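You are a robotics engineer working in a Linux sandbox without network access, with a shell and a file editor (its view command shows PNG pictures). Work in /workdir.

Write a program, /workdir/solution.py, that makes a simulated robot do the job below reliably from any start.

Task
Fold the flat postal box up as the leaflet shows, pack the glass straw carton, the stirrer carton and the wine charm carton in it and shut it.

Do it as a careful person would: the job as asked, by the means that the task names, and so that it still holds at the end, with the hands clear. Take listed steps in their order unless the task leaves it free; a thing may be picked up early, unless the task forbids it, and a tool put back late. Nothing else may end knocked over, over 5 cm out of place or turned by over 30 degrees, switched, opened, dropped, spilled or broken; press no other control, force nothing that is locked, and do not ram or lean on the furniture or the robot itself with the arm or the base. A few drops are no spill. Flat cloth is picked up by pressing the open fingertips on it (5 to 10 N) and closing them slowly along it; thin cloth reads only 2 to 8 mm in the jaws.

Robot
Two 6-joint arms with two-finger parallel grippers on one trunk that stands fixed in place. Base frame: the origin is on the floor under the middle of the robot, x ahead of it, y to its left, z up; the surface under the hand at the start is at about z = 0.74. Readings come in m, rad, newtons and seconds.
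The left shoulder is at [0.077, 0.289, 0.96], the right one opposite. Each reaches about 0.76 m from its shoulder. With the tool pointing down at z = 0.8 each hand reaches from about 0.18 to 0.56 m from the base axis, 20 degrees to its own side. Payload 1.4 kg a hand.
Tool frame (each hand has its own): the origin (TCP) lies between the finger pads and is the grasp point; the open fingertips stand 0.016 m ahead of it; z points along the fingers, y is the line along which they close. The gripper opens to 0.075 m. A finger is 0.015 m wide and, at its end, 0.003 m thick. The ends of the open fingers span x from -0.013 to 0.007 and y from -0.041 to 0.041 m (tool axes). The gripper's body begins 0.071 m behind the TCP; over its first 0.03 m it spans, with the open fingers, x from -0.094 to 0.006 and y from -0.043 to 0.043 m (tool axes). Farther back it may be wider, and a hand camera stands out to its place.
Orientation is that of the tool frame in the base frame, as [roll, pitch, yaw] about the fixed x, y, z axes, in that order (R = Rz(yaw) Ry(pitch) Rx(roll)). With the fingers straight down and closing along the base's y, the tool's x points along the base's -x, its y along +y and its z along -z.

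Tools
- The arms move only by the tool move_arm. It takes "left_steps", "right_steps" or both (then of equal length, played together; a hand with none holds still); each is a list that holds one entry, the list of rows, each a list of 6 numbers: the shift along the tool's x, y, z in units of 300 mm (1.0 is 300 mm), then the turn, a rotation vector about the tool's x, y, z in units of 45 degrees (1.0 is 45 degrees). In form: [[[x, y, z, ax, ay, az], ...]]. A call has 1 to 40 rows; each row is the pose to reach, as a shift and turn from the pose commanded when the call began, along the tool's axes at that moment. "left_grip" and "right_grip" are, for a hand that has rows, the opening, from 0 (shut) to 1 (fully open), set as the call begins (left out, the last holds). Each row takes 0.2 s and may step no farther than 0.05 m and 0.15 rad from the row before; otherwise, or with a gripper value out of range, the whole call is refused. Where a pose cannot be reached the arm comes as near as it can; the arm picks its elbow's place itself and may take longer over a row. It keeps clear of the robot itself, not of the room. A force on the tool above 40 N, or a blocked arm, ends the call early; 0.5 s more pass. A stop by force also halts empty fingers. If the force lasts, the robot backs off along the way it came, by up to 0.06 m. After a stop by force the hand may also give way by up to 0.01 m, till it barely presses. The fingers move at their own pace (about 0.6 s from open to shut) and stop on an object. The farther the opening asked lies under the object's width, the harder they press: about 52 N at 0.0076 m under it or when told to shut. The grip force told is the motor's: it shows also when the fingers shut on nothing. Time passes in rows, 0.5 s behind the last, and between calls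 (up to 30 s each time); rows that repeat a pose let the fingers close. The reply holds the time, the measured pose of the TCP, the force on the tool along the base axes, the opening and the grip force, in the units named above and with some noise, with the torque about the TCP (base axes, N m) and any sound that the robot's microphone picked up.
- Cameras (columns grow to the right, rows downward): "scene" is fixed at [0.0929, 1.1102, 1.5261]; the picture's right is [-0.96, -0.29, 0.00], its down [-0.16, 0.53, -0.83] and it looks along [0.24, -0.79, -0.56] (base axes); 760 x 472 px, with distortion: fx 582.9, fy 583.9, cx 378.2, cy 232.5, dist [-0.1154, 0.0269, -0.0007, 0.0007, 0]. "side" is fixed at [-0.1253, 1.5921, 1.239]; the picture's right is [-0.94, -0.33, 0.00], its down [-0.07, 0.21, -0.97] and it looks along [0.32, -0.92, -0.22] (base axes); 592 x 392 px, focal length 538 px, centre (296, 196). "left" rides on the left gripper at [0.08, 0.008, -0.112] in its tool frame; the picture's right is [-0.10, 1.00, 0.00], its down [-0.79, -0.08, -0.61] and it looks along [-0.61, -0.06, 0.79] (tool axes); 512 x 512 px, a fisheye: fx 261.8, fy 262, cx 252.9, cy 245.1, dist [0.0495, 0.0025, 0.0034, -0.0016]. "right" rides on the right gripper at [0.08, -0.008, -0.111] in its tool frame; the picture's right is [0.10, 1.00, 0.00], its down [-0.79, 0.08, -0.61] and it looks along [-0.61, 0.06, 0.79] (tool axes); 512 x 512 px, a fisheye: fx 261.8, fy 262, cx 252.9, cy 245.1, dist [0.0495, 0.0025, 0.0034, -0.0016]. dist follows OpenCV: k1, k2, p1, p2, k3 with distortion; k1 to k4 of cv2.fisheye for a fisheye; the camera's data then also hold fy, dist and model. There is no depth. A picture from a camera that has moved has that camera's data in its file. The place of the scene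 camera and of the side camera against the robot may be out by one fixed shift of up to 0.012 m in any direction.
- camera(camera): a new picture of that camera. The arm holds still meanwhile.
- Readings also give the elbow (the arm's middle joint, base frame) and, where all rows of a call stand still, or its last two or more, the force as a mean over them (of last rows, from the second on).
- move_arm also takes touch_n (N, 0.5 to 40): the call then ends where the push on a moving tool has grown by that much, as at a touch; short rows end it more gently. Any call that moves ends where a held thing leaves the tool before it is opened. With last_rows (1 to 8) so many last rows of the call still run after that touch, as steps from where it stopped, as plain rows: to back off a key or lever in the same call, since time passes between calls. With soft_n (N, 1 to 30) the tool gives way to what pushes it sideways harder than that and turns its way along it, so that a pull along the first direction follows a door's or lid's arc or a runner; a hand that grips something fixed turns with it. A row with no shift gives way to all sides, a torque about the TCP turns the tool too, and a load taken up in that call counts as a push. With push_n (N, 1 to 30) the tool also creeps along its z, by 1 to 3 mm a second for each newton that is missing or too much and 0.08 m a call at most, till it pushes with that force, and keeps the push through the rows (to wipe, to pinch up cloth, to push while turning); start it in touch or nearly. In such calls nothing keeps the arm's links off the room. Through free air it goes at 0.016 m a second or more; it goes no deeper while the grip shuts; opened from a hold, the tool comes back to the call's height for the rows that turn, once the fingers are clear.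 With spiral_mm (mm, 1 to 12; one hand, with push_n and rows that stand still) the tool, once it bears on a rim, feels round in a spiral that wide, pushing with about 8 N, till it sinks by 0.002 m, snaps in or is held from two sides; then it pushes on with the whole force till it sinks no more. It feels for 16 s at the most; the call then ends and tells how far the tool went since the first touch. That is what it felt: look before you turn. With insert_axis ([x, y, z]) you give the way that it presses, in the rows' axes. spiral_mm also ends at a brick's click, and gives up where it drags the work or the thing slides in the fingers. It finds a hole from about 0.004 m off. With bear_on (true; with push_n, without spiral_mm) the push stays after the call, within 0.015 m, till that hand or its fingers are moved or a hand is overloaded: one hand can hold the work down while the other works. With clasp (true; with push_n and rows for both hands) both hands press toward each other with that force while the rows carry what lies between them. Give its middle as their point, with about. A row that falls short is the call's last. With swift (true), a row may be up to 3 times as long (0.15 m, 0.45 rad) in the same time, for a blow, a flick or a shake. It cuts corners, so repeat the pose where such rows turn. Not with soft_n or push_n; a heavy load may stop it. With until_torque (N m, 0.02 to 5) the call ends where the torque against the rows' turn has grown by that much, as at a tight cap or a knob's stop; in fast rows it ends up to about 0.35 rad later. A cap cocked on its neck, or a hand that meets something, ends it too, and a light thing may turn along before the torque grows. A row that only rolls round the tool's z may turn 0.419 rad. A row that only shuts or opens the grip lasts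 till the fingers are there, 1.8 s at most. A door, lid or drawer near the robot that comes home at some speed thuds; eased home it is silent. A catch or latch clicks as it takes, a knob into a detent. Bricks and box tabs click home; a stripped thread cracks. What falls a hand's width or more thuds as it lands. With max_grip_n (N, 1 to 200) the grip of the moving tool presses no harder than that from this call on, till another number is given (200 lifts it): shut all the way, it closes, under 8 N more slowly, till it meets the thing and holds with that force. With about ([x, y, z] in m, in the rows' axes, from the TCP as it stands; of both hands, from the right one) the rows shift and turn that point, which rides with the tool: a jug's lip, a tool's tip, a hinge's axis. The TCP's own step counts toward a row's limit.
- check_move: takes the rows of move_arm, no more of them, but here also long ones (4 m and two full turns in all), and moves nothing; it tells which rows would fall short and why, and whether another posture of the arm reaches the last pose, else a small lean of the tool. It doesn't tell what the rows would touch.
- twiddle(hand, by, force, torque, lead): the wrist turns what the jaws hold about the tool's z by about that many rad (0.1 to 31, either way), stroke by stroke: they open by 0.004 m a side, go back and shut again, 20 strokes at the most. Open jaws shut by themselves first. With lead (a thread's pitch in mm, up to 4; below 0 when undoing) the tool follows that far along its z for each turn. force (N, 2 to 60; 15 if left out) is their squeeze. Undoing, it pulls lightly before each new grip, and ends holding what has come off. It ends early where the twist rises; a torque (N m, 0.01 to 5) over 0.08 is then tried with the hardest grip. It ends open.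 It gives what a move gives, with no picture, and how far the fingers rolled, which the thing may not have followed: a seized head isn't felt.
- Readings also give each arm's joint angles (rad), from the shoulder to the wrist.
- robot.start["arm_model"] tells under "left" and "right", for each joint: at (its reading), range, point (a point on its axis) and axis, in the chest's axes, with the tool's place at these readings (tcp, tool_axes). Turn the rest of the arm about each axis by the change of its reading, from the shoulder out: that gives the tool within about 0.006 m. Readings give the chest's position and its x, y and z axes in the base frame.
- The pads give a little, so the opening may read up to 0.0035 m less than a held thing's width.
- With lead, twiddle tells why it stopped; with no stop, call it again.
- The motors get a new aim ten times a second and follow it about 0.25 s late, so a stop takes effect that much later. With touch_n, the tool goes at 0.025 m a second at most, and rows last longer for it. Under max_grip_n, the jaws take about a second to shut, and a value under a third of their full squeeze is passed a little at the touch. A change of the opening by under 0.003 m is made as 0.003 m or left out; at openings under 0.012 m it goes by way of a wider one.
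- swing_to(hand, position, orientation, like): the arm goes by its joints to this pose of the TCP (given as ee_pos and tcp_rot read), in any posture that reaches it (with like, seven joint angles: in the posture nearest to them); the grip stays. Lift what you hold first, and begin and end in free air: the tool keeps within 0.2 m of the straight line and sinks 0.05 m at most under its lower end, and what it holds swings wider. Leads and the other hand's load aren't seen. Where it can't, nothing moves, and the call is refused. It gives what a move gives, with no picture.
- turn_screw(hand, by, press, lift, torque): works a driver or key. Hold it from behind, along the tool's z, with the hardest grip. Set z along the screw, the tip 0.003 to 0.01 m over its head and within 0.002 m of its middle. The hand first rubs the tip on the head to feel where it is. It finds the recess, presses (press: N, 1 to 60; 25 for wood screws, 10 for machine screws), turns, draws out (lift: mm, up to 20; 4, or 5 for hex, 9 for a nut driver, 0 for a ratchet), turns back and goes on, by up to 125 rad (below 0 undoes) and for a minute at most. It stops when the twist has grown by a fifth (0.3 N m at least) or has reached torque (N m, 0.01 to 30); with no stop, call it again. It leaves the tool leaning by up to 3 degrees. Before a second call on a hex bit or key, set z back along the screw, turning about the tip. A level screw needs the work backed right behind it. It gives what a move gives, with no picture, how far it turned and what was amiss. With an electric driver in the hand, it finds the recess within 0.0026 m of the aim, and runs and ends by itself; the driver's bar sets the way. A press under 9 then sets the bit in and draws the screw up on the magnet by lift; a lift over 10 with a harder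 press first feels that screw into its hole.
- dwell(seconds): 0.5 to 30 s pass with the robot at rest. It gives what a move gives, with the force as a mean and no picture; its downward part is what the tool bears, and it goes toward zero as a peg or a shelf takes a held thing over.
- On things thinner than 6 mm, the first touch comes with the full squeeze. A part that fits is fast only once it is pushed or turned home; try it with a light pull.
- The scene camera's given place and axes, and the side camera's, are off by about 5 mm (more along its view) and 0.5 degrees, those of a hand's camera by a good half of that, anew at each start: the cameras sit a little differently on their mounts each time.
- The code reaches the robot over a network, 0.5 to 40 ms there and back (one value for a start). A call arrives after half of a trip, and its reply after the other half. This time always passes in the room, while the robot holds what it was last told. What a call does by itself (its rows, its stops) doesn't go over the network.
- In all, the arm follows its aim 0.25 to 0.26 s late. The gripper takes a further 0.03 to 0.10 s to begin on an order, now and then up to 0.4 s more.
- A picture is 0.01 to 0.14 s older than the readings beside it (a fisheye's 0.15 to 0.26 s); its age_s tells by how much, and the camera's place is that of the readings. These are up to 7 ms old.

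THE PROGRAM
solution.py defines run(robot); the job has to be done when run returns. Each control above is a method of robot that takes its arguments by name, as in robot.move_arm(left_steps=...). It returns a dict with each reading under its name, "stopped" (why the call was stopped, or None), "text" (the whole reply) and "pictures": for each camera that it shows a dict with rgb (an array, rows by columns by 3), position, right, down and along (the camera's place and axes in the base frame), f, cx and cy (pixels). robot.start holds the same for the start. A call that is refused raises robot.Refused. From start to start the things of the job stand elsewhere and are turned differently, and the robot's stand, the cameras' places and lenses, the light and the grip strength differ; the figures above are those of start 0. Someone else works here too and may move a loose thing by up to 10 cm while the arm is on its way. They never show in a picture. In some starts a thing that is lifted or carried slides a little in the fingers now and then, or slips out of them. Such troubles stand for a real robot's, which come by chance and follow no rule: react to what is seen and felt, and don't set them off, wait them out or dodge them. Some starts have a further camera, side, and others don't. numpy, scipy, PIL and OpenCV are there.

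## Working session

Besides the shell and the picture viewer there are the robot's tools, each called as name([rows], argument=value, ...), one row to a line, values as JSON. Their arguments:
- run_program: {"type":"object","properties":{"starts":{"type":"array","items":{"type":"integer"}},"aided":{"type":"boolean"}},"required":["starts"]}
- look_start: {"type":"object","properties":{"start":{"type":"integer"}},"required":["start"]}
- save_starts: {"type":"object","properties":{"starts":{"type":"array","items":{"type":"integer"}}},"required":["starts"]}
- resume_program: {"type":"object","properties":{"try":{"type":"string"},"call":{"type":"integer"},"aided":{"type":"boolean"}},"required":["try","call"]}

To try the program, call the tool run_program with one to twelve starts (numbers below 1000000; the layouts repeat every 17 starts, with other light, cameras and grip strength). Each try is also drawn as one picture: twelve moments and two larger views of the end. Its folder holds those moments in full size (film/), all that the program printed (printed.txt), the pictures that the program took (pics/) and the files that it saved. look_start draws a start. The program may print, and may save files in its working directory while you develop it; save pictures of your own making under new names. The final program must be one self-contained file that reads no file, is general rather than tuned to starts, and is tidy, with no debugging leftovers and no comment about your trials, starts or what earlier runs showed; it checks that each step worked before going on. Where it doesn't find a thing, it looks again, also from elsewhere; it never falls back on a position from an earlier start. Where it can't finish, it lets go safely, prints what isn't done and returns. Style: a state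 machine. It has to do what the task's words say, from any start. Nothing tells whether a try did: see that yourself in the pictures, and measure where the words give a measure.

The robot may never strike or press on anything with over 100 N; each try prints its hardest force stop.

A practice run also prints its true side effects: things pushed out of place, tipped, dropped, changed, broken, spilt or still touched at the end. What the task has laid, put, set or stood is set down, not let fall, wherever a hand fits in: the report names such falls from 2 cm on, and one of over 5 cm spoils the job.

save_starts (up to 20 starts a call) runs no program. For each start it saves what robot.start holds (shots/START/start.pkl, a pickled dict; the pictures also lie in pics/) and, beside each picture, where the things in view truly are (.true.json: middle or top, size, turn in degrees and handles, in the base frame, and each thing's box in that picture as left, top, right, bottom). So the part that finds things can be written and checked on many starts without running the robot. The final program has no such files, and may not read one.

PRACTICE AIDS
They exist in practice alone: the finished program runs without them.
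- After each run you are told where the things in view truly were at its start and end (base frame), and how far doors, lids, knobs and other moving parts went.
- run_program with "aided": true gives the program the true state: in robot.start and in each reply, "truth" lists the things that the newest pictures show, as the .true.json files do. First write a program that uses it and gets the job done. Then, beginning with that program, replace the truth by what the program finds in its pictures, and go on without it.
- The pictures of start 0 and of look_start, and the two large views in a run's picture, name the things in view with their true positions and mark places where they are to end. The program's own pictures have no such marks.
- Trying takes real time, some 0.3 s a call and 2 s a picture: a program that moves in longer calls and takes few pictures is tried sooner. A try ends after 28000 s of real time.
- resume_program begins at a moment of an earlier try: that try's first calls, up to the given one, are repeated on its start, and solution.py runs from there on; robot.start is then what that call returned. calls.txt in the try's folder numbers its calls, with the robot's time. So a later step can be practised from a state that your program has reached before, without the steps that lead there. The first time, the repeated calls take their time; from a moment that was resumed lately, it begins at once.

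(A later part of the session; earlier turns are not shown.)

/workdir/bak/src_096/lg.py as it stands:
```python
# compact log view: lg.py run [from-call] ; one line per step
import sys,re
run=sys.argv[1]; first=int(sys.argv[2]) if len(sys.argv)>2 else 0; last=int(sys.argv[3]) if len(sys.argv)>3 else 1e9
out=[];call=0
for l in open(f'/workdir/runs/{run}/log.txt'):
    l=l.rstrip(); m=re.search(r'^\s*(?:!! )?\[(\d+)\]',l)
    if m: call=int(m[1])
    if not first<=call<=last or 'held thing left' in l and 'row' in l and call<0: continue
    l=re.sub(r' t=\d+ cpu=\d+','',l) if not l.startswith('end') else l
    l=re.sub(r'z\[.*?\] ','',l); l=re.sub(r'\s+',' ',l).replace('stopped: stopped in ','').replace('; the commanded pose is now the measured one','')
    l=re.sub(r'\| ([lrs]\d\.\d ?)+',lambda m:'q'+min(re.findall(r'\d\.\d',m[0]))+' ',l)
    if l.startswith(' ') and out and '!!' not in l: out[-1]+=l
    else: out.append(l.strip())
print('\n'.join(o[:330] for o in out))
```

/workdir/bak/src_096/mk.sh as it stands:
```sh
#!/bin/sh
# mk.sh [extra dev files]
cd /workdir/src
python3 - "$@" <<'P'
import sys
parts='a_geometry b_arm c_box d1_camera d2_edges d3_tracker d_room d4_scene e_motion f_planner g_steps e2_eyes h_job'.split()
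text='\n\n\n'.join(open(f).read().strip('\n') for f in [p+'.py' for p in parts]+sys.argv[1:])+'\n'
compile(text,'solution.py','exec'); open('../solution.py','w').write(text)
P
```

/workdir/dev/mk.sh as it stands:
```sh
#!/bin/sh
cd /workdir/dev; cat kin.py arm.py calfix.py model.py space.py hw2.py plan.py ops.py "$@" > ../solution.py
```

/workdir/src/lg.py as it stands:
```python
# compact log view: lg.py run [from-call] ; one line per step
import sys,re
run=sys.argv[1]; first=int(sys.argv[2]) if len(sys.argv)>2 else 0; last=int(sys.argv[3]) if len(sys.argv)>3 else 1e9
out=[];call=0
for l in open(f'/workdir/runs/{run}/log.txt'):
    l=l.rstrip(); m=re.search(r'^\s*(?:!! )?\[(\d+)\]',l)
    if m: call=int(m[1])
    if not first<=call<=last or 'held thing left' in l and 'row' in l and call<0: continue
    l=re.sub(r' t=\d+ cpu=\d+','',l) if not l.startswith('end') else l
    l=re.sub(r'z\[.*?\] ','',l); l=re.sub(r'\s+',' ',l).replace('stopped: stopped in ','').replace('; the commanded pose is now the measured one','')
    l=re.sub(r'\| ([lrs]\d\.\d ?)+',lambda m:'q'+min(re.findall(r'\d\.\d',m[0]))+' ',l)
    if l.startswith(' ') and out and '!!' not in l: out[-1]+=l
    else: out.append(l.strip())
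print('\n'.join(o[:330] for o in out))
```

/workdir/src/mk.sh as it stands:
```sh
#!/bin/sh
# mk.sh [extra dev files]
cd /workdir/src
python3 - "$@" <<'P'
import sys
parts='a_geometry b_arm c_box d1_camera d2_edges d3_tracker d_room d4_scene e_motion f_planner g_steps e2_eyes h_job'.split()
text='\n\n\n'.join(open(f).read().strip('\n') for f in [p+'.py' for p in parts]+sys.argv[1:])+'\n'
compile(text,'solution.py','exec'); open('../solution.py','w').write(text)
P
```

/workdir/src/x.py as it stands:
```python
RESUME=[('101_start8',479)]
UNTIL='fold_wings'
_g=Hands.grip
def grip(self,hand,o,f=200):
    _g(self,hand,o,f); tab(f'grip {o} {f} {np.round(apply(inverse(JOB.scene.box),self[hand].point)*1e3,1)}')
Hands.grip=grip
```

resume_program(try="101_start8", call=479, aided=true)

```text
start 8: the program ran to its end; ended at 1018 s after 76 calls; force stops 0; side effects: none; picture: runs/106_start8/film.png
truly, at the start (base frame, m): flat postal box middle [0.482, 0.202, 0.741], turned -23.0 degrees; glass straw carton middle [0.349, -0.181, 0.753], turned 88.0 degrees; flat postal box inside top [0.483, 0.204, 0.743], turned -23.0 degrees; stirrer carton middle [0.424, -0.187, 0.753], turned 85.0 degrees; wine charm carton middle [0.497, -0.194, 0.754], turned 82.0 degrees; flat postal box left front ear middle [0.324, 0.158, 0.741], turned to -0.0 degrees (shut 90.0, open 0.0); white order tray middle [0.424, -0.187, 0.746], turned 85.0 degrees; flat postal box wall top middle [0.43, 0.08, 0.741], turned to -0.0 degrees (shut 90.0, open 0.0); flat postal box inner wall middle [0.418, 0.053, 0.741], turned to 0.0 degrees (shut 90.0, open 0.0); flat postal box front wall middle [0.442, 0.107, 0.741], turned to -0.0 degrees (shut 90.0, open 0.0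); flat postal box left side middle [0.364, 0.253, 0.741], turned to 0.0 degrees (shut 90.0, open 0.0); flat postal box left back ear middle [0.405, 0.347, 0.741], turned to 0.0 degrees (shut 90.0, open 0.0); flat postal box right front ear middle [0.56, 0.058, 0.741], turned to -0.0 degrees (shut 90.0, open 0.0); flat postal box back wall middle [0.523, 0.297, 0.741], turned to -0.0 degrees (shut 90.0, open 0.0); flat postal box right side middle [0.6, 0.152, 0.741], turned to 0.0 degrees (shut 90.0, open 0.0); flat postal box left lid wing middle [0.455, 0.436, 0.741], turned to 0.0 degrees (shut 90.0, open 0.0)
truly, at the end (base frame, m): flat postal box middle [0.416, 0.176, 0.742], turned 3.0 degrees; glass straw carton middle [0.349, -0.181, 0.753], turned 88.0 degrees; flat postal box inside top [0.416, 0.178, 0.743], turned 3.0 degrees; stirrer carton middle [0.424, -0.187, 0.753], turned 85.0 degrees; wine charm carton middle [0.497, -0.194, 0.754], turned 82.0 degrees; flat postal box left front ear middle [0.347, 0.099, 0.768], turned to 89.6 degrees (shut 90.0, open 0.0); flat postal box wall top middle [0.419, 0.103, 0.795], turned to 86.3 degrees (shut 90.0, open 0.0); flat postal box front wall middle [0.42, 0.1, 0.768], turned to 89.5 degrees (shut 90.0, open 0.0); flat postal box inner wall middle [0.419, 0.107, 0.769], turned to 92.9 degrees (shut 90.0, open 0.0); flat postal box left side middle [0.314, 0.171, 0.768], turned to 90.2 degrees (shut 90.0, open 0.0); flat postal box right front ear middle [0.491, 0.107, 0.767], turned to 89.6 degrees (shut 90.0, open 0.0); flat postal box left back ear middle [0.34, 0.243, 0.768], turned to 95.0 degrees (shut 90.0, open 0.0); flat postal box right side middle [0.516, 0.182, 0.768], turned to 91.3 degrees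 (shut 90.0, open 0.0); flat postal box right back ear middle [0.484, 0.251, 0.767], turned to 95.1 degrees (shut 90.0, open 0.0); flat postal box back wall middle [0.41, 0.28, 0.742], turned to -0.0 degrees (shut 90.0, open 0.0); white order tray middle [0.424, -0.187, 0.746], turned 85.0 degrees
truly, parts that move: flat postal box left front ear turns from 90 (shut) to 0 (open) degrees: -0 at the start, -0 to 94.5 on the way, 89.6 at the end; flat postal box wall top turns from 90 (shut) to 0 (open) degrees: -0 at the start, -0 to 98.5 on the way, 86.3 at the end; flat postal box inner wall turns from 90 (shut) to 0 (open) degrees: 0 at the start, 0 to 108.3 on the way, 92.9 at the end; flat postal box front wall turns from 90 (shut) to 0 (open) degrees: -0 at the start, -0 to 90.6 on the way, 89.5 at the end; flat postal box left side turns from 90 (shut) to 0 (open) degrees: 0 at the start, 0 to 90.3 on the way, 90.2 at the end; flat postal box left back ear turns from 90 (shut) to 0 (open) degrees: 0 at the start, 0 to 95.7 on the way, 95 at the end; flat postal box right front ear turns from 90 (shut) to 0 (open) degrees: -0 at the start, -0 to 95.3 on the way, 89.6 at the end; flat postal box back wall turns from 90 (shut) to 0 (open) degrees: -0 at the start, -1.1 to 0.3 on the way, -0 at the end
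```

```bash
cd /workdir; cat runs/106_start8/log.txt | cut -c1-200
```

```text
resume ('101_start8', 479)
[479] t=912 cpu=1 rolling the front wall
  T[480] grip 0 200 [-115.5   -7.7  108. ] 18.5 0.5 0.5 x -108.16 z 38.76  
   [514] stopped: stopped in row 3 (right hand): the held thing left the tool; the commanded pose is now the measured one
   [518] stopped: stopped in row 2 (right hand): the held thing left the tool; the commanded pose is now the measured one
   [523] stopped: stopped in row 1 (right hand): the held thing left the tool; the commanded pose is now the measured one
   [525] stopped: stopped in row 1 (right hand): the held thing left the tool; the commanded pose is now the measured one
  T[527] grip 0 32 [-78.3  -0.5   6.4] 89.9 71.9 108.3 x 6.18 z 1.89 r o8.8 g30 
  T[528] grip 0.0135 200 [-79.3  -0.5   6.5] 89.6 77.8 101.3 x 7.41 z 1.27 r o13.9 g1 
  T[530] grip 0 12 [-80.8   0.8  14.3] 89.7 79.1 101.3 x 6.20 z 1.10 r o9.0 g18 
   [531] heard: click, click
  T[533] grip 0.05 200 [-82.2   3.7  11.3] 89.6 80.3 98.9 x 7.37 z 0.99  
   plan 1.5 r z[ 0.4 -0.5 -0.8] at [ 0.41  0.17 92.84] -> ^91 | front 90/90 | l1.1 r1.1 r1.3 r0.9 err -4 -1 0.2
[541] t=993 cpu=2 seating the front wall
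   plan 2.0 l z[ 0.1 -0.  -1. ] at [ 0.41  0.18 93.15] -> ^90 | front 90/90 | l1.2 l1.2 l1.2 err -5 -0 0.1
enough
end [555] t=1018 cpu=3 ear_lf=90 top=86 inner=93 front=90 side_l=90 ear_lb=95 ear_rf=90 side_r=91 ear_rb=95
```

```bash
cd /workdir/src; : > x.py; ./mk.sh truth.py aid.py; cp -r /workdir/src /workdir/bak/src_107
```

```text
(no output)
```

run_program(starts=[12,3,6,4], aided=true)

```text
start 12: the program ran to its end; ended at 1791 s after 1011 calls; force stops 0; side effects: none; picture: runs/107_start12/film.png
truly, at the start (base frame, m): flat postal box middle [0.435, 0.164, 0.741], turned -25.0 degrees; glass straw carton middle [0.494, -0.162, 0.753], turned -45.0 degrees; flat postal box inside top [0.436, 0.165, 0.743], turned -25.0 degrees; stirrer carton middle [0.439, -0.212, 0.753], turned -48.0 degrees; wine charm carton middle [0.385, -0.261, 0.754], turned -51.0 degrees; flat postal box left front ear middle [0.276, 0.125, 0.741], turned to -0.0 degrees (shut 90.0, open 0.0); flat postal box front wall middle [0.392, 0.07, 0.741], turned to -0.0 degrees (shut 90.0, open 0.0); flat postal box wall top middle [0.379, 0.043, 0.741], turned to -0.0 degrees (shut 90.0, open 0.0); flat postal box inner wall middle [0.366, 0.017, 0.741], turned to 0.0 degrees (shut 90.0, open 0.0); flat postal box left side middle [0.319, 0.218, 0.741], turned to 0.0 degrees (shut 90.0, open 0.0); white order tray middle [0.439, -0.212, 0.746], turned -48.0 degrees; flat postal box right front ear middle [0.508, 0.017, 0.741], turned to -0.0 degrees (shut 90.0, open 0.0); flat postal box left back ear middle [0.363, 0.311, 0.741], turned to 0.0 degrees (shut 90.0, open 0.0); flat postal box back wall middle [0.479, 0.257, 0.741], turned to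 -0.0 degrees (shut 90.0, open 0.0); flat postal box right side middle [0.552, 0.109, 0.741], turned to 0.0 degrees (shut 90.0, open 0.0); flat postal box right back ear middle [0.595, 0.202, 0.741], turned to 0.0 degrees (shut 90.0, open 0.0)
truly, at the end (base frame, m): flat postal box middle [0.406, 0.143, 0.741], turned -20.0 degrees; glass straw carton middle [0.408, 0.149, 0.752], turned 69.0 degrees; flat postal box inside top [0.406, 0.144, 0.743], turned -20.0 degrees; stirrer carton middle [0.451, 0.127, 0.752], turned 70.0 degrees; wine charm carton middle [0.385, -0.261, 0.754], turned -51.0 degrees; flat postal box lid flap middle [0.487, 0.363, 0.865], turned to 80.5 degrees (shut 90.0, open 0.0); flat postal box left lid wing middle [0.379, 0.339, 0.826], turned to 100.6 degrees (shut 90.0, open 0.0); flat postal box lid middle [0.469, 0.314, 0.807], turned to -0.5 degrees (shut 90.0, open 0.0); white order tray middle [0.439, -0.212, 0.746], turned -48.0 degrees; flat postal box right lid wing middle [0.555, 0.274, 0.826], turned to 97.5 degrees (shut 90.0, open 0.0); flat postal box left back ear middle [0.362, 0.234, 0.768], turned to 94.6 degrees (shut 90.0, open 0.0); flat postal box back wall middle [0.44, 0.236, 0.756], turned to 31.9 degrees (shut 90.0, open 0.0); flat postal box left side middle [0.31, 0.178, 0.768], turned to 89.9 degrees (shut 90.0, open 0.0); flat postal box right back ear middle [0.497, 0.184, 0.767], turned to 95.3 degrees (shut 90.0, open 0.0); flat postal box wall top middle [0.38, 0.074, 0.795], turned to 85.8 degrees (shut 90.0, open 0.0); flat postal box right front ear middle [0.447, 0.049, 0.767], turned to 89.6 degrees (shut 90.0, open 0.0)
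truly, parts that move: flat postal box left front ear turns from 90 (shut) to 0 (open) degrees: -0 at the start, -59.6 to 160.5 on the way, 89.6 at the end; flat postal box front wall turns from 90 (shut) to 0 (open) degrees: -0 at the start, -1.8 to 90.6 on the way, 89.5 at the end; flat postal box wall top turns from 90 (shut) to 0 (open) degrees: -0 at the start, -0.2 to 98.2 on the way, 85.8 at the end; flat postal box inner wall turns from 90 (shut) to 0 (open) degrees: 0 at the start, 0 to 109.7 on the way, 93.4 at the end; flat postal box left side turns from 90 (shut) to 0 (open) degrees: 0 at the start, 0 to 156.7 on the way, 89.9 at the end; flat postal box right front ear turns from 90 (shut) to 0 (open) degrees: -0 at the start, -73.7 to 161.3 on the way, 89.6 at the end; flat postal box left back ear turns from 90 (shut) to 0 (open) degrees: 0 at the start, -59.9 to 161.2 on the way, 94.6 at the end; flat postal box back wall turns from 90 (shut) to 0 (open) degrees: -0 at the start, -1.5 to 77.2 on the way, 31.9 at the end

start 3: the program ran to its end; ended at 1504 s after 870 calls; force stops 0; side effects: none; picture: runs/107_start3/film.png
truly, at the start (base frame, m): flat postal box middle [0.467, 0.347, 0.741], turned -101.0 degrees; glass straw carton middle [0.428, 0.005, 0.753], turned 50.0 degrees; flat postal box inside top [0.468, 0.347, 0.743], turned -101.0 degrees; stirrer carton middle [0.483, -0.046, 0.753], turned 47.0 degrees; wine charm carton middle [0.536, -0.096, 0.754], turned 44.0 degrees; flat postal box right front ear middle [0.342, 0.241, 0.741], turned to -0.0 degrees (shut 90.0, open 0.0); flat postal box wall top middle [0.336, 0.372, 0.741], turned to -0.0 degrees (shut 90.0, open 0.0); flat postal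 box inner wall middle [0.307, 0.378, 0.741], turned to 0.0 degrees (shut 90.0, open 0.0); flat postal box front wall middle [0.365, 0.367, 0.741], turned to -0.0 degrees (shut 90.0, open 0.0); flat postal box right side middle [0.443, 0.221, 0.741], turned to 0.0 degrees (shut 90.0, open 0.0); flat postal box right back ear middle [0.544, 0.203, 0.741], turned to 0.0 degrees (shut 90.0, open 0.0); flat postal box left front ear middle [0.39, 0.492, 0.741], turned to -0.0 degrees (shut 90.0, open 0.0); flat postal box back wall middle [0.568, 0.328, 0.741], turned to -0.0 degrees (shut 90.0, open 0.0); flat postal box left side middle [0.49, 0.473, 0.741], turned to 0.0 degrees (shut 90.0, open 0.0); yellow t-shirt middle [0.629, -0.328, 0.772], its own corners (two of the hem, then the upper outer ends) [[0.625, -0.249, 0.741], [0.633, -0.321, 0.741], [0.531, -0.377, 0.741], [0.706, -0.273, 0.741]], the middle of its top edge [0.607, -0.412, 0.745], 20% lying open; flat postal box right lid wing middle [0.646, 0.194, 0.741], turned to 0.0 degrees (shut 90.0, open 0.0)
truly, at the end (base frame, m): flat postal box middle [0.384, 0.2, 0.742], turned -55.0 degrees; glass straw carton middle [0.428, 0.005, 0.753], turned 50.0 degrees; flat postal box inside top [0.386, 0.201, 0.743], turned -55.0 degrees; stirrer carton middle [0.483, -0.046, 0.753], turned 47.0 degrees; wine charm carton middle [0.536, -0.096, 0.754], turned 44.0 degrees; flat postal box left back ear middle [0.401, 0.3, 0.768], turned to 93.6 degrees (shut 90.0, open 0.0); flat postal box left side middle [0.326, 0.283, 0.768], turned to 90.7 degrees (shut 90.0, open 0.0); flat postal box left lid wing middle [0.483, 0.415, 0.742], turned to 0.1 degrees (shut 90.0, open 0.0); flat postal box left front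 ear middle [0.283, 0.216, 0.768], turned to 89.6 degrees (shut 90.0, open 0.0); flat postal box wall top middle [0.325, 0.158, 0.794], turned to 91.0 degrees (shut 90.0, open 0.0); flat postal box back wall middle [0.469, 0.26, 0.742], turned to -0.1 degrees (shut 90.0, open 0.0); flat postal box inner wall middle [0.328, 0.16, 0.768], turned to 88.2 degrees (shut 90.0, open 0.0); flat postal box lid middle [0.548, 0.317, 0.741], turned to 0.1 degrees (shut 90.0, open 0.0); flat postal box front wall middle [0.322, 0.156, 0.768], turned to 89.5 degrees (shut 90.0, open 0.0); flat postal box right back ear middle [0.484, 0.183, 0.768], turned to 94.0 degrees (shut 90.0, open 0.0); white order tray middle [0.483, -0.046, 0.746], turned 47.0 degrees
truly, parts that move: flat postal box right front ear turns from 90 (shut) to 0 (open) degrees: -0 at the start, -74.3 to 160.6 on the way, 89.6 at the end; flat postal box wall top turns from 90 (shut) to 0 (open) degrees: -0 at the start, -0.3 to 98.3 on the way, 91 at the end; flat postal box inner wall turns from 90 (shut) to 0 (open) degrees: 0 at the start, 0 to 99.4 on the way, 88.2 at the end; flat postal box front wall turns from 90 (shut) to 0 (open) degrees: -0 at the start, -2.6 to 90.7 on the way, 89.5 at the end; flat postal box right side turns from 90 (shut) to 0 (open) degrees: 0 at the start, 0 to 159.6 on the way, 91 at the end; flat postal box right back ear turns from 90 (shut) to 0 (open) degrees: 0 at the start, -74.2 to 160.9 on the way, 94 at the end; flat postal box left front ear turns from 90 (shut) to 0 (open) degrees: -0 at the start, -58.3 to 161.1 on the way, 89.6 at the end; flat postal box back wall turns from 90 (shut) to 0 (open) degrees: -0 at the start, -1.6 to 0.7 on the way, -0.1 at the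 end

start 6: the program ran to its end; ended at 2036 s after 1135 calls; force stops 3, the hardest at 40 N; side effects: none; picture: runs/107_start6/film.png
truly, at the start (base frame, m): flat postal box middle [0.415, 0.251, 0.741], turned -43.0 degrees; glass straw carton middle [0.411, -0.178, 0.753], turned -123.0 degrees; flat postal box inside top [0.416, 0.252, 0.743], turned -43.0 degrees; stirrer carton middle [0.35, -0.134, 0.753], turned -126.0 degrees; wine charm carton middle [0.291, -0.09, 0.754], turned -129.0 degrees; flat postal box left side middle [0.322, 0.338, 0.741], turned to 0.0 degrees (shut 90.0, open 0.0); flat postal box back wall middle [0.486, 0.326, 0.741], turned to -0.0 degrees (shut 90.0, open 0.0); flat postal box front wall middle [0.344, 0.175, 0.741], turned to -0.0 degrees (shut 90.0, open 0.0); flat postal box left back ear middle [0.392, 0.413, 0.741], turned to 0.0 degrees (shut 90.0, open 0.0); flat postal box left front ear middle [0.252, 0.264, 0.741], turned to -0.0 degrees (shut 90.0, open 0.0); flat postal box wall top middle [0.324, 0.154, 0.741], turned to -0.0 degrees (shut 90.0, open 0.0); flat postal box inner wall middle [0.304, 0.132, 0.741], turned to 0.0 degrees (shut 90.0, open 0.0); flat postal box right side middle [0.508, 0.163, 0.741], turned to 0.0 degrees (shut 90.0, open 0.0); flat postal box lid middle [0.553, 0.397, 0.741], turned to 0.0 degrees (shut 90.0, open 0.0); flat postal box right back ear middle [0.579, 0.238, 0.741], turned to 0.0 degrees (shut 90.0, open 0.0); flat postal box left lid wing middle [0.47, 0.48, 0.741], turned to 0.0 degrees (shut 90.0, open 0.0)
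truly, at the end (base frame, m): flat postal box middle [0.355, 0.122, 0.741], turned -20.0 degrees; glass straw carton middle [0.353, 0.127, 0.752], turned -111.0 degrees; flat postal box inside top [0.355, 0.124, 0.743], turned -20.0 degrees; stirrer carton middle [0.398, 0.105, 0.752], turned -111.0 degrees; wine charm carton middle [0.303, 0.149, 0.753], turned -110.0 degrees; white order tray middle [0.349, -0.133, 0.746], turned -126.0 degrees; flat postal box left back ear middle [0.311, 0.214, 0.768], turned to 91.4 degrees (shut 90.0, open 0.0); flat postal box back wall middle [0.381, 0.195, 0.768], turned to 87.9 degrees (shut 90.0, open 0.0); flat postal box lid middle [0.357, 0.128, 0.792], turned to 94.4 degrees (shut 90.0, open 0.0); flat postal box right back ear middle [0.447, 0.166, 0.767], turned to 92.1 degrees (shut 90.0, open 0.0); flat postal box left lid wing middle [0.267, 0.158, 0.771], turned to 97.2 degrees (shut 90.0, open 0.0); flat postal box left side middle [0.259, 0.156, 0.768], turned to 89.8 degrees (shut 90.0, open 0.0); flat postal box wall top middle [0.33, 0.053, 0.795], turned to 89.9 degrees (shut 90.0, open 0.0); flat postal box right front ear middle [0.398, 0.029, 0.767], turned to 89.6 degrees (shut 90.0, open 0.0); flat postal box front wall middle [0.329, 0.05, 0.768], turned to 89.5 degrees (shut 90.0, open 0.0); yellow t-shirt middle [0.58, -0.428, 0.772], its own corners (two of the hem, then the upper outer ends) [[0.575, -0.349, 0.741], [0.583, -0.421, 0.741], [0.481, -0.477, 0.741], [0.656, -0.373, 0.741]], the middle of its top edge [0.557, -0.512, 0.745], 20% lying open
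truly, parts that move: flat postal box left side turns from 90 (shut) to 0 (open) degrees: 0 at the start, 0 to 149.5 on the way, 89.8 at the end; flat postal box back wall turns from 90 (shut) to 0 (open) degrees: -0 at the start, -2.1 to 90.6 on the way, 87.9 at the end; flat postal box front wall turns from 90 (shut) to 0 (open) degrees: -0 at the start, -3.2 to 90.6 on the way, 89.5 at the end; flat postal box left back ear turns from 90 (shut) to 0 (open) degrees: 0 at the start, -33.9 to 160.3 on the way, 91.4 at the end; flat postal box left front ear turns from 90 (shut) to 0 (open) degrees: -0 at the start, -33.5 to 160.8 on the way, 89.6 at the end; flat postal box wall top turns from 90 (shut) to 0 (open) degrees: -0 at the start, -0.3 to 98.7 on the way, 89.9 at the end; flat postal box inner wall turns from 90 (shut) to 0 (open) degrees: 0 at the start, -0.1 to 109.9 on the way, 89.4 at the end; flat postal box right side turns from 90 (shut) to 0 (open) degrees: 0 at the start, 0 to 158.4 on the way, 91.2 at the end

start 4: the program ran to its end; ended at 2056 s after 1228 calls; force stops 1, the hardest at 40 N; side effects: none; picture: runs/107_start4/film.png
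truly, at the start (base frame, m): flat postal box middle [0.425, 0.233, 0.741], turned -64.0 degrees; glass straw carton middle [0.635, -0.188, 0.753], turned -124.0 degrees; flat postal box inside top [0.427, 0.234, 0.743], turned -64.0 degrees; stirrer carton middle [0.575, -0.143, 0.753], turned -127.0 degrees; wine charm carton middle [0.517, -0.098, 0.754], turned -130.0 degrees; flat postal box inner wall middle [0.279, 0.162, 0.741], turned to -0.0 degrees (shut 90.0, open 0.0); flat postal box wall top middle [0.306, 0.175, 0.741], turned to -0.0 degrees (shut 90.0, open 0.0); flat postal box front wall middle [0.333, 0.188, 0.741], turned to -0.0 degrees (shut 90.0, open 0.0); flat postal box left front ear middle [0.277, 0.304, 0.741], turned to -0.0 degrees (shut 90.0, open 0.0); flat postal box right front ear middle [0.389, 0.073, 0.741], turned to -0.0 degrees (shut 90.0, open 0.0); flat postal box left side middle [0.369, 0.349, 0.741], turned to 0.0 degrees (shut 90.0, open 0.0); flat postal box right side middle [0.481, 0.118, 0.741], turned to 0.0 degrees (shut 90.0, open 0.0); flat postal box back wall middle [0.518, 0.279, 0.741], turned to -0.0 degrees (shut 90.0, open 0.0); flat postal box left back ear middle [0.462, 0.393, 0.741], turned to 0.0 degrees (shut 90.0, open 0.0); flat postal box right back ear middle [0.574, 0.163, 0.741], turned to 0.0 degrees (shut 90.0, open 0.0); flat postal box lid middle [0.606, 0.321, 0.741], turned to 0.0 degrees (shut 90.0, open 0.0)
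truly, at the end (base frame, m): flat postal box middle [0.409, 0.142, 0.741], turned -12.0 degrees; glass straw carton middle [0.407, 0.142, 0.752], turned -102.0 degrees; flat postal box inside top [0.409, 0.143, 0.743], turned -12.0 degrees; stirrer carton middle [0.456, 0.129, 0.752], turned -103.0 degrees; wine charm carton middle [0.357, 0.152, 0.753], turned -102.0 degrees; flat postal box left back ear middle [0.353, 0.227, 0.768], turned to 92.0 degrees (shut 90.0, open 0.0); flat postal box back wall middle [0.425, 0.218, 0.768], turned to 87.9 degrees (shut 90.0, open 0.0); flat postal box lid middle [0.41, 0.148, 0.794], turned to 92.6 degrees (shut 90.0, open 0.0); flat postal box left lid wing middle [0.317, 0.165, 0.774], turned to 97.8 degrees (shut 90.0, open 0.0); flat postal box right back ear middle [0.494, 0.197, 0.767], turned to 92.5 degrees (shut 90.0, open 0.0); flat postal box left side middle [0.309, 0.163, 0.768], turned to 89.8 degrees (shut 90.0, open 0.0); white order tray middle [0.576, -0.143, 0.746], turned -127.0 degrees; flat postal box wall top middle [0.394, 0.07, 0.795], turned to 87.2 degrees (shut 90.0, open 0.0); flat postal box right lid wing middle [0.504, 0.126, 0.774], turned to 92.5 degrees (shut 90.0, open 0.0); flat postal box front wall middle [0.393, 0.066, 0.768], turned to 89.5 degrees (shut 90.0, open 0.0); flat postal box right front ear middle [0.464, 0.055, 0.767], turned to 89.6 degrees (shut 90.0, open 0.0)
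truly, parts that move: flat postal box inner wall turns from 90 (shut) to 0 (open) degrees: -0 at the start, -0.1 to 108.3 on the way, 92 at the end; flat postal box wall top turns from 90 (shut) to 0 (open) degrees: -0 at the start, -0.3 to 98.6 on the way, 87.2 at the end; flat postal box front wall turns from 90 (shut) to 0 (open) degrees: -0 at the start, -1.7 to 90.6 on the way, 89.5 at the end; flat postal box left front ear turns from 90 (shut) to 0 (open) degrees: -0 at the start, -58.6 to 160.7 on the way, 89.6 at the end; flat postal box right front ear turns from 90 (shut) to 0 (open) degrees: -0 at the start, -74.9 to 160.7 on the way, 89.6 at the end; flat postal box left side turns from 90 (shut) to 0 (open) degrees: 0 at the start, 0 to 156.4 on the way, 89.8 at the end; flat postal box right side turns from 90 (shut) to 0 (open) degrees: 0 at the start, 0 to 160 on the way, 91.1 at the end; flat postal box back wall turns from 90 (shut) to 0 (open) degrees: -0 at the start, -1.6 to 90.6 on the way, 87.9 at the end
```

```bash
cd /workdir; python3 src/lg.py 107_start12 560 | cut -c1-260; echo; python3 src/lg.py 107_start3 | cut -c1-240
```

```text
[580] lifting wing_l plan 2.0 l at [ 0.41 0.18 90.8 ] -> ^45 | wing_l 20/21 q0.6 err -0 3 0.7
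[602] folding wing_l
[602] sliding the box -> ^91 | side_l 90/91 q0.9 err -1 5 0.2 plan 1.9 r at [ 0.54 0.14 159.55] -> ^171 | wing_l 100/101 q0.9 err -1 5 0.4
[655] lifting wing_r plan 2.0 l at [ 0.54 0.14 159.63] -> ^12 | wing_r 4/3 q1.0 err 1 5 -0.1
[675] lifting wing_r plan 2.0 l at [ 0.55 0.13 159.32] -> ^33 | wing_r 12/14 q1.0 err 0 4 0.2
[698] lifting wing_r plan 2.0 l at [ 0.55 0.13 159.28] -> ^48 | wing_r 22/23 q1.0 err 0 4 0.5
[720] folding wing_r plan 1.7 l at [ 0.55 0.14 159.26] -> ^166 | wing_r 100/98 q0.9 err 1 3 0.0
[757] raising the back wall
[757] sliding the box -> ^91 | side_l 90/91 q0.8 err -0 3 -0.0 plan 0.9 l at [ 0.41 0.17 82.26] -> ^77 ^6 | back 34/33 lid -1/-0 q0.6 err -1 4 0.9
[809] bending flap plan 0.9 l at [ 0.41 0.17 81.87] -> ^136 | flap 86/81 q0.7 err 0 5 0.2
[832] packing the glass straw carton [836] glass s True err [2. 4. 0.] 0 tilt 0 grip slid [0. 0. 0.] [0. 0. 0.]
[850] packing the stirrer carton
[850] sliding the box plan 1.2 r at [ 0.41 0.17 80.95] -> ^91 | side_l 89/90 q0.9 err -0 5 0.3 [872] stirrer True err [3. 3. 0.] 0 tilt 0 grip slid [0. 0. 0.] [0. 0. 0.] [886] stirrer does not show
[889] packing the wine charm carton [894] wine ch False [894] wine ch does not show
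!! [894] In state pack: the wine charm carton is not where it was.
[897] packing the wine charm carton [910] wine ch False [910] wine ch does not show
!! [910] In state pack: the wine charm carton is not where it was.
[913] packing the wine charm carton [926] wine ch False [926] wine ch does not show
!! [926] In state pack: the wine charm carton is not where it was.
[929] packing the wine charm carton [942] wine ch False [942] wine ch does not show
!! [942] In state pack: the wine charm carton is not where it was.
[945] packing the wine charm carton [958] wine ch False [958] wine ch does not show
!! [958] In state pack: the wine charm carton is not where it was.
[961] packing the wine charm carton [974] wine ch False [974] wine ch does not show
!! [974] In state pack: the wine charm carton is not where it was.
[977] packing the wine charm carton [990] wine ch False [990] wine ch does not show
!! [990] In state pack: the wine charm carton is not where it was.
[993] packing the wine charm carton [1006] wine ch False [1006] wine ch does not show
!! [1006] In state pack: the wine charm carton is not where it was.
[1009] packing the wine charm carton
!! [1009] In state pack: packing the wine charm carton did not work.
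!! [1011] Not done: the cartons are not all packed; the lid is not shut.
end [1011] t=1791 cpu=74 ear_lf=90 front=90 top=86 inner=93 side_l=90 ear_rf=90 ear_lb=95 back=32 side_r=91 ear_rb=95 wing_l=101 flap=80 wing_r=98

[8] search True s0.9 r0.5 l0.5 err 2 -2 -0.7 [41] calibrate True 13 r0.9 r0.9 s0.9 l0.9 r0.9 l0.9 r0.9 l0.9 l0.8 r0.8 l0.7 l0.5 r0.5 err 0 -5 -0.3
[41] lifting side_r [63] view 15 left does not fit [66] search True l1.0 l0.4 s0.9 l0.3 err 3 -5 -0.3 plan 2.0 l at [ 0.47 0.34 -10.92] -> ^29 | side_r 10/11 | err 3 -5 -0.3
[66] lifting side_r plan 2.0 l at [ 0.47 0.34 -10.81] -> ^39 | side_r 18/17 q0.4 err 3 -4 -0.3
[88] folding side_r [121] row 2 (right hand): the arm was blocked (hand on something outside); the commanded pose is now the
!! [121] In state fold_sides: stopped in row 2 (right hand): the arm was blocked (hand on something outside). [129] view 23 right does not fit [132] search True l1.2 r0.7 s0.9 l0.8 err 1 -7 -0.0 [135] view 26 right does not fit [138] search
[142] folding side_r
[142] sliding the box plan 1.8 r at [ 0.47 0.34 -10.78] -> ^82 | side_r 80/80 q0.6 err 1 -7 -0.2 plan 1.9 r at [ 0.36 0.18 29.62] -> ^160 ^-22 ^-22 | side_r 92/92 ear_rf -36/-36 ear_rb -37/-36 q0.7 err 1 -6 -0.3
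[197] lifting side_l plan 2.0 l at [ 0.36 0.18 29.5 ] -> ^27 | side_l 10/10 q0.7 err 0 -5 -0.1
[220] lifting side_l plan 2.0 l at [ 0.36 0.18 29.39] -> ^39 | side_l 18/17 q0.7 err 0 -5 -0.3
[242] folding side_l plan 1.8 l at [ 0.36 0.18 29.32] -> ^155 ^0 ^0 | side_l 89/90 ear_lf -29/-30 ear_lb -28/-29 q0.5 err 1 -5 -0.3
[295] bending ear_lf
[295] sliding the box -> ^90 | side_l 89/90 q0.8 err 0 -5 -0.1 plan 1.3 l at [ 0.41 0.3 81.96] -> ^161 | ear_lf 95/96 q0.9 err 1 -6 0.1
[337] bending ear_rf plan 0.4 l at [ 0.41 0.3 82.17] -> ^114 | ear_rf 67/67 q0.8 err 2 -7 -0.4
[360] bending ear_rf plan 1.2 l at [ 0.41 0.3 82.35] -> ^161 | ear_rf 94/96 q0.7 err 1 -6 -0.6
[383] bending ear_lb plan 1.7 l at [ 0.41 0.3 82.12] -> ^160 | ear_lb 94/95 q0.9 err 0 -6 -0.3
[407] bending ear_rb
[407] sliding the box -> ^90 | side_l 88/89 q0.9 err -0 -6 -0.3 plan 0.9 l at [ 0.43 0.3 105.96] -> ^115 | ear_rb 68/67 q0.9 err 1 -6 -0.3
[447] bending ear_rb plan 1.5 l at [ 0.44 0.3 105.48] -> ^161 | ear_rb 96/96 q0.7 err 2 -6 0.0
[470] bending front plan 1.9 l at [ 0.44 0.3 105.71] -> ^36 | front 18/18 q1.0 err 0 -6 -0.2
[488] rolling the front wall
[488] sliding the box -> ^89 | side_l 88/88 q0.5 err -0 -6 0.0 [513] right hand out of reac: row 7 (row 7: the arm would meet the robot's body; short by 0.007 m and 0.0 rad) [545] row 2 (right hand): the held thing left the tool [551] row 1
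[592] seating the front wall [606] view 90 left does not fit [609] search True l1.0 l0.6 s0.8 r0.5 l0.4 err 1 -6 -0.2 plan 2.0 l at [ 0.4 0.19 34.3 ] -> ^90 | front 90/90 | err 1 -6 -0.2
[609] clamping the front wall plan 2.0 l at [ 0.41 0.19 34.52] -> ^90 | front 90/90 q0.6 err 2 -6 -0.3
[646] seating the front wall plan 2.0 l at [ 0.4 0.19 34.64] -> ^90 | front 90/90 top 86/93 inner 94/86 q0.5 err 1 -6 -0.3
[659] clamping the front wall plan 2.0 l at [ 0.4 0.19 34.62] -> ^90 | front 90/90 q0.6 err 2 -6 -0.1
[696] seating the front wall [709] view 104 left does not fit [712] search True l1.1 l0.6 s0.8 r0.5 l0.4 err 1 -5 -0.1 plan 2.0 l at [ 0.4 0.19 35.04] -> ^90 | front 90/90 | err 1 -5 -0.1
[712] clamping the front wall plan 2.0 l at [ 0.4 0.19 35.05] -> ^90 | front 90/90 q0.6 err 3 -6 -0.2
[749] seating the front wall [762] view 112 left does not fit [765] search True l1.1 l0.6 s0.8 r0.6 l0.4 err 1 -4 -0.1 plan 2.0 l at [ 0.4 0.2 35.29] -> ^90 | front 90/90 | err 1 -4 -0.1
[765] clamping the front wall plan 2.0 l at [ 0.4 0.2 35.27] -> ^90 | front 90/90 q0.6 err 1 -5 -0.3
[802] seating the front wall plan 2.0 l at [ 0.4 0.2 35.35] -> ^90 | front 90/90 top 86/94 inner 94/85 q0.5 err 0 -4 -0.3
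[815] clamping the front wall plan 2.0 l at [ 0.4 0.2 35.3] -> ^90 | front 92/90 q0.5 err 1 -5 -0.1
[852] seating the front wall [866] view 126 left does not fit [869] search True l1.1 l0.6 s0.8 r0.6 l0.4 err 2 -4 -0.2 plan 2.0 l at [ 0.39 0.2 35.25] -> ^90 | front 90/90 | err 2 -4 -0.2
[869] clamping the front wall
!! [869] In state latch_front: clamping the front wall did not work.
!! [870] Not done: its tabs are not home; the lid's wings are not folded; the back wall is not raised; the lid's flap is not folded; the cartons are not all packed; the lid is not shut.
end [870] t=1504 cpu=108 ear_rf=90 top=91 inner=88 front=90 side_r=91 ear_rb=94 ear_lf=90 side_l=91 ear_lb=94
```

```bash
cd /workdir; grep -n "heard" runs/107_start*/log.txt | cut -c1-140; python3 src/tr.py 107_start3 548 600 | cut -c1-170; python3 src/lg.py 107_start6 | grep -n -e '!!' -e stopped -e slipped -e 'not' | cut -c1-300;  python3 src/lg.py 107_start4 | grep -n -e '!!' -e stopped -e slipped -e 'not' | cut -c1-300
```

```text
runs/107_start12/log.txt:44:   [532] heard: click, click
runs/107_start3/log.txt:51:   [558] heard: click, click
runs/107_start4/log.txt:50:   [599] heard: click, click
runs/107_start6/log.txt:57:   [686] heard: click, click
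548 mo 90 98 42 box(4.1,5.2,0.4) | l [55.2 0.1 1. ] e[-1.7 0.2 0.5] F[ 0. 0. -15.] o0.0 | r [-35.6 -20.6 21.6] e[ 0.4 -2.9 -8.2] F[ 4.3 0. -4.5] o42.1 
549 mo 90 98 42 box(4.1,5.2,0.4) | r [-35.6 -21.7 29.4] e[ 0.3 -2. -15.9] F[ 4.3 0. -4.5] o42.1 
550 mo 90 98 42 box(4.1,5.2,0.4) | r [-35.6 -22.6 37.1] e[nan nan nan] F[ 4.3 0. -4.5] o42.3 
551 mo 89 97 48 box(4.3,5.1,0.4) | r [-38.1 -23.3 33.1] e[ -0.6 1. -20.2] F[ 3.9 -0. -4. ] o38.9 
552 mo 88 97 47 box(4.8,4.0,0.6) 
553 mo 89 97 48 box(4.8,4.0,0.6) | r [-78.1 -25. 7. ] e[1. 0.8 0.3] F[ 0. 0. -3.] o38.7 
554 mo 89 97 48 box(4.8,4.0,0.6) | l [55.2 0.1 31. ] e[ 1. -1.6 -7.7] F[0. 0. 0.] o0.0 
555 mo 89 97 60 box(10.0,3.8,0.6) | r [-78.1 -25. 7. ] e[nan nan nan] F[ 0. 0. -3.] o29.4 
556 mo 89 85 80 box(11.1,4.0,0.6) | r [-78.1 -25. 7. ] e[nan nan nan] F[ 0. 0. -3.] o21.9 
557 mo 90 80 99 box(12.4,4.1,0.7) | r [-78.1 -25. 7. ] e[9.5 0.4 2.1] F[ 0. 0. -3.] o12.2 
558 mo 90 80 99 box(10.7,3.8,0.6) click, click
559 mo 90 82 99 box(3.9,3.4,0.5) | r [-83.1 -25. 7. ] e[3.7 0. 1.2] F[ 0. 0. -3.] o8.7 
560 mo 90 82 99 box(4.0,3.5,0.6) | r [-83.1 -25. 7. ] e[1.1 0.7 0.4] F[ 0. 0. -3.] o13.8 
561 mo 90 82 98 box(0.4,3.1,0.4) | r [-81.2 -25.1 13. ] e[-0.6 0.5 4.8] F[0. 0. 0.] o13.7 
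562 mo 90 82 98 box(1.8,3.4,0.4) | r [-81.2 -25.1 13. ] e[ 2.9 2.5 11.4] F[0. 0. 0.] o9.2 
563 mo 90 82 98 box(1.8,3.4,0.4) | r [-81.2 -25.1 13. ] e[-5.1 -2.6 -1.5] F[ 0. 0. -18.] o9.2 
564 mo 90 82 98 box(1.5,3.4,0.3) | r [-83.6 -25.2 16.4] e[1.5 1.2 3.3] F[0. 0. 0.] o9.2 
565 mo 90 82 98 box(1.2,3.6,0.1) | r [-83.6 -25.2 16.4] e[1.6 1. 3.1] F[0. 0. 0.] o8.9 
566 mo 90 82 97 box(-0.5,3.0,-0.0) | r [-83.6 -25.2 16.4] e[-1.1 -0. -0.4] F[0. 0. 0.] o13.8 
567 mo 90 82 97 box(-1.5,3.2,0.2) | r [-84.8 -25. 13. ] e[-0.7 0.3 1.4] F[0. 0. 0.] o13.8 
568 mo 90 84 97 box(-2.8,3.2,0.1) | r [-84.8 -25. 13. ] e[1.6 2. 6.1] F[0. 0. 0.] o9.2 
569 mo 90 84 97 box(-3.1,3.1,0.3) | r [-84.8 -25. 13. ] e[-6.9 -1.1 -6.4] F[ 0. 0. -18.] o9.2 
570 mo 90 84 97 box(-3.4,3.3,0.4) | r [-88.7 -24.4 11.5] e[ 1.7 -0.3 2.1] F[0. 0. 0.] o9.2 
571 mo 90 84 97 box(-3.7,3.6,0.2) | r [-88.7 -24.4 11.5] e[ 1.5 -0. 2.5] F[0. 0. 0.] o8.9 
572 mo 90 84 96 box(-4.4,3.6,-0.1) | r [-88.7 -24.4 11.5] e[0.1 1.6 1.5] F[0. 0. 0.] o13.8 
573 mo 90 84 96 box(-6.2,3.5,-0.0) | r [-88.6 -22.8 13. ] e[-1.5 0.4 2.9] F[0. 0. 0.] o13.8 
574 mo 90 84 96 box(-7.1,4.0,-0.0) | r [-88.6 -22.8 13. ] e[1.3 2. 8. ] F[0. 0. 0.] o9.2 
575 mo 90 84 96 box(-7.1,4.0,-0.0) | r [-88.6 -22.8 13. ] e[-6.9 -0.5 -3.6] F[ 0. 0. -18.] o9.2 
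576 mo 90 84 96 box(-7.1,4.0,-0.0) | r [-92.4 -21.6 14.2] e[ 1.8 -0.6 1.3] F[0. 0. 0.] o9.2 
577 mo 90 84 96 box(-7.1,4.0,-0.0) | r [-92.4 -21.6 14.2] e[ 1.8 -0.6 1.3] F[0. 0. 0.] o8.9 
578 mo 90 84 95 box(-7.1,4.0,-0.0) | r [-92.4 -21.6 14.2] e[1.4 1. 1.9] F[0. 0. 0.] o13.8 
579 mo 90 84 95 box(-7.9,3.5,-0.1) | r [-90.8 -22.1 13. ] e[-1.6 -0.7 2.3] F[0. 0. 0.] o13.8 
580 mo 90 85 96 box(-8.5,3.7,-0.0) | r [-90.8 -22.1 13. ] e[1.5 0.7 6.7] F[0. 0. 0.] o9.2 
581 mo 90 85 96 box(-8.5,3.7,-0.0) | r [-90.8 -22.1 13. ] e[-6.2 -3.4 -5.2] F[ 0. 0. -18.] o9.2 
582 mo 90 85 96 box(-8.5,3.7,-0.0) | r [-94.5 -22.2 12.6] e[ 1.9 -0.1 2.5] F[0. 0. 0.] o9.2 
583 mo 90 85 94 box(-8.5,3.7,-0.0) | r [-94.5 -22.2 12.6] e[-0.1 1.6 2.2] F[0. 0. 0.] o49.9 
584 mo 90 85 94 box(-8.5,3.7,-0.0) | r [-94.5 -22.2 97.6] e[nan nan nan] F[0. 0. 0.] o49.9 
585 mo 90 85 94 box(-8.5,3.7,-0.0) | r [-83.4 -64.1 104.6] e[-4.5 -0.7 -6. ] F[0. 0. 0.] o75.0 
586 sw 90 85 94 box(-8.5,3.7,-0.0) 
587 dw 90 85 94 box(-8.5,3.7,-0.0) 
589 mo 90 85 94 box(2.5,3.3,0.7) | l [-20.3 28.2 104.6] e[-0.3 -0.3 1.3] F[0. 0. 0.] o75.0 
590 sw 90 85 94 box(2.5,3.3,0.7) 
591 dw 90 85 94 box(2.5,3.3,0.7) 
593 mo 90 85 94 box(3.0,4.0,0.4) | r [-266.3 -328.5 290. ] e[-1.3 0.6 -0.4] F[0. 0. 0.] o75.0 
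594 mo 90 85 94 box(3.0,4.0,0.4) | l [-19.7 29. 104.6] e[ 0.4 1.9 -1.3] F[0. 0. 0.] o0.0 
595 mo 90 85 94 box(3.0,4.0,0.4) | l [-73.2 0. 116. ] e[-1. 1.4 -1. ] F[0. 0. 0.] o0.0 
596 dw 90 85 94 box(3.0,4.0,0.4) 
598 mo 90 85 94 box(2.9,4.2,0.3) | l [-73.2 -0. 56. ] e[-1.1 1. -0.7] F[ 0. 0. -18.] o0.0 
599 dw 90 86 94 box(2.9,4.2,0.3) 
600 mo 90 86 94 box(2.9,4.2,0.3) | l [-73.2 -0. 116. ] e[-3.1 0.5 -0.8] F[0. 0. 0.] o0.0 
8:!! [180] In state fold_sides: stopped in row 3 (right hand): the arm was blocked (hand on something outside).
14:!! [308] In state fold_sides: stopped in row 1 (left hand): the force on the tool passed its limit at 40 N (the readings are from after the stop).
17:!! [348] In state fold_sides: stopped in row 2 (left hand): the force on the tool passed its limit at 40 N (the readings are from after the stop).
30:[696] seating the front wall [710] view 100 left does not fit [713] search True l1.4 l0.6 s0.7 r0.4 l0.3 err -1 0 -0.1 plan 2.0 l at [ 0.41 0.2 80.64] -> ^90 | front 90/90 | err -1 0 -0.1
32:!! [724] In state fold_wings: stopped in row 1 (left hand): the force on the tool passed its limit at 40 N (the readings are from after the stop).
4:!! [75] In state fold_sides: stopped in row 1 (left hand): the force on the tool passed its limit at 40 N (the readings are from after the stop).
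28:!! [661] In state fold_wings: an arm fell short of its way.
32:!! [744] In state fold_wings: an arm fell short of its way.
44:[994] sliding the box -> ^90 | side_l 88/89 ear_lf 97/90 inner 100/92 q0.6 err 3 0 -0.2 slipped 1032 [1042] view 140 left does not fit [1045] search True r0.5 l0.9 l0.4 r0.4 l0.3 err 3 -1 0.2 plan 0.8 l at [ 0.41 0.15 82.71] -> ^48 ^2 | ear_lf 97/90 inner 101/92 back 8/10 lid -1/-2 | err 3 -1 0.2
45:[1045] raising the back wall [1076] view 145 left does not fit [1079] search True r0.8 l1.0 r1.0 err 3 1 0.3 [1082] view 148 left does not fit [1085] search True r0.9 err 3 0 0.3 [1088] view 151 left does not fit [1091] search True s0.5 r0.9 err 3 1 0.4 [1094] view 154 left does not fit [1097] se
49:[1156] packing the wine charm carton [1160] wine ch True err [4. 2. 0.] 1 tilt 0 grip slid [-3.1 0. 0. ] [0. 0. 0.] [1174] stirrer does not show
50:[1179] shutting the lid [1188] view 172 left does not fit [1191] search True r1.2 r1.2 r1.1 r1.2 r1.1 r1.3 r0.9 r1.2 r1.2 err 6 1 0.6 plan 0.4 r at [ 0.41 0.14 78.62] plan 1.1 r at [ 0.41 0.14 78.44] plan 1.3 r at [ 0.41 0.14 78.35] plan 1.5 l at [ 0.41 0.14 78.53] -> ^91 ^94 ^102 | ear_lf 98/90 
```

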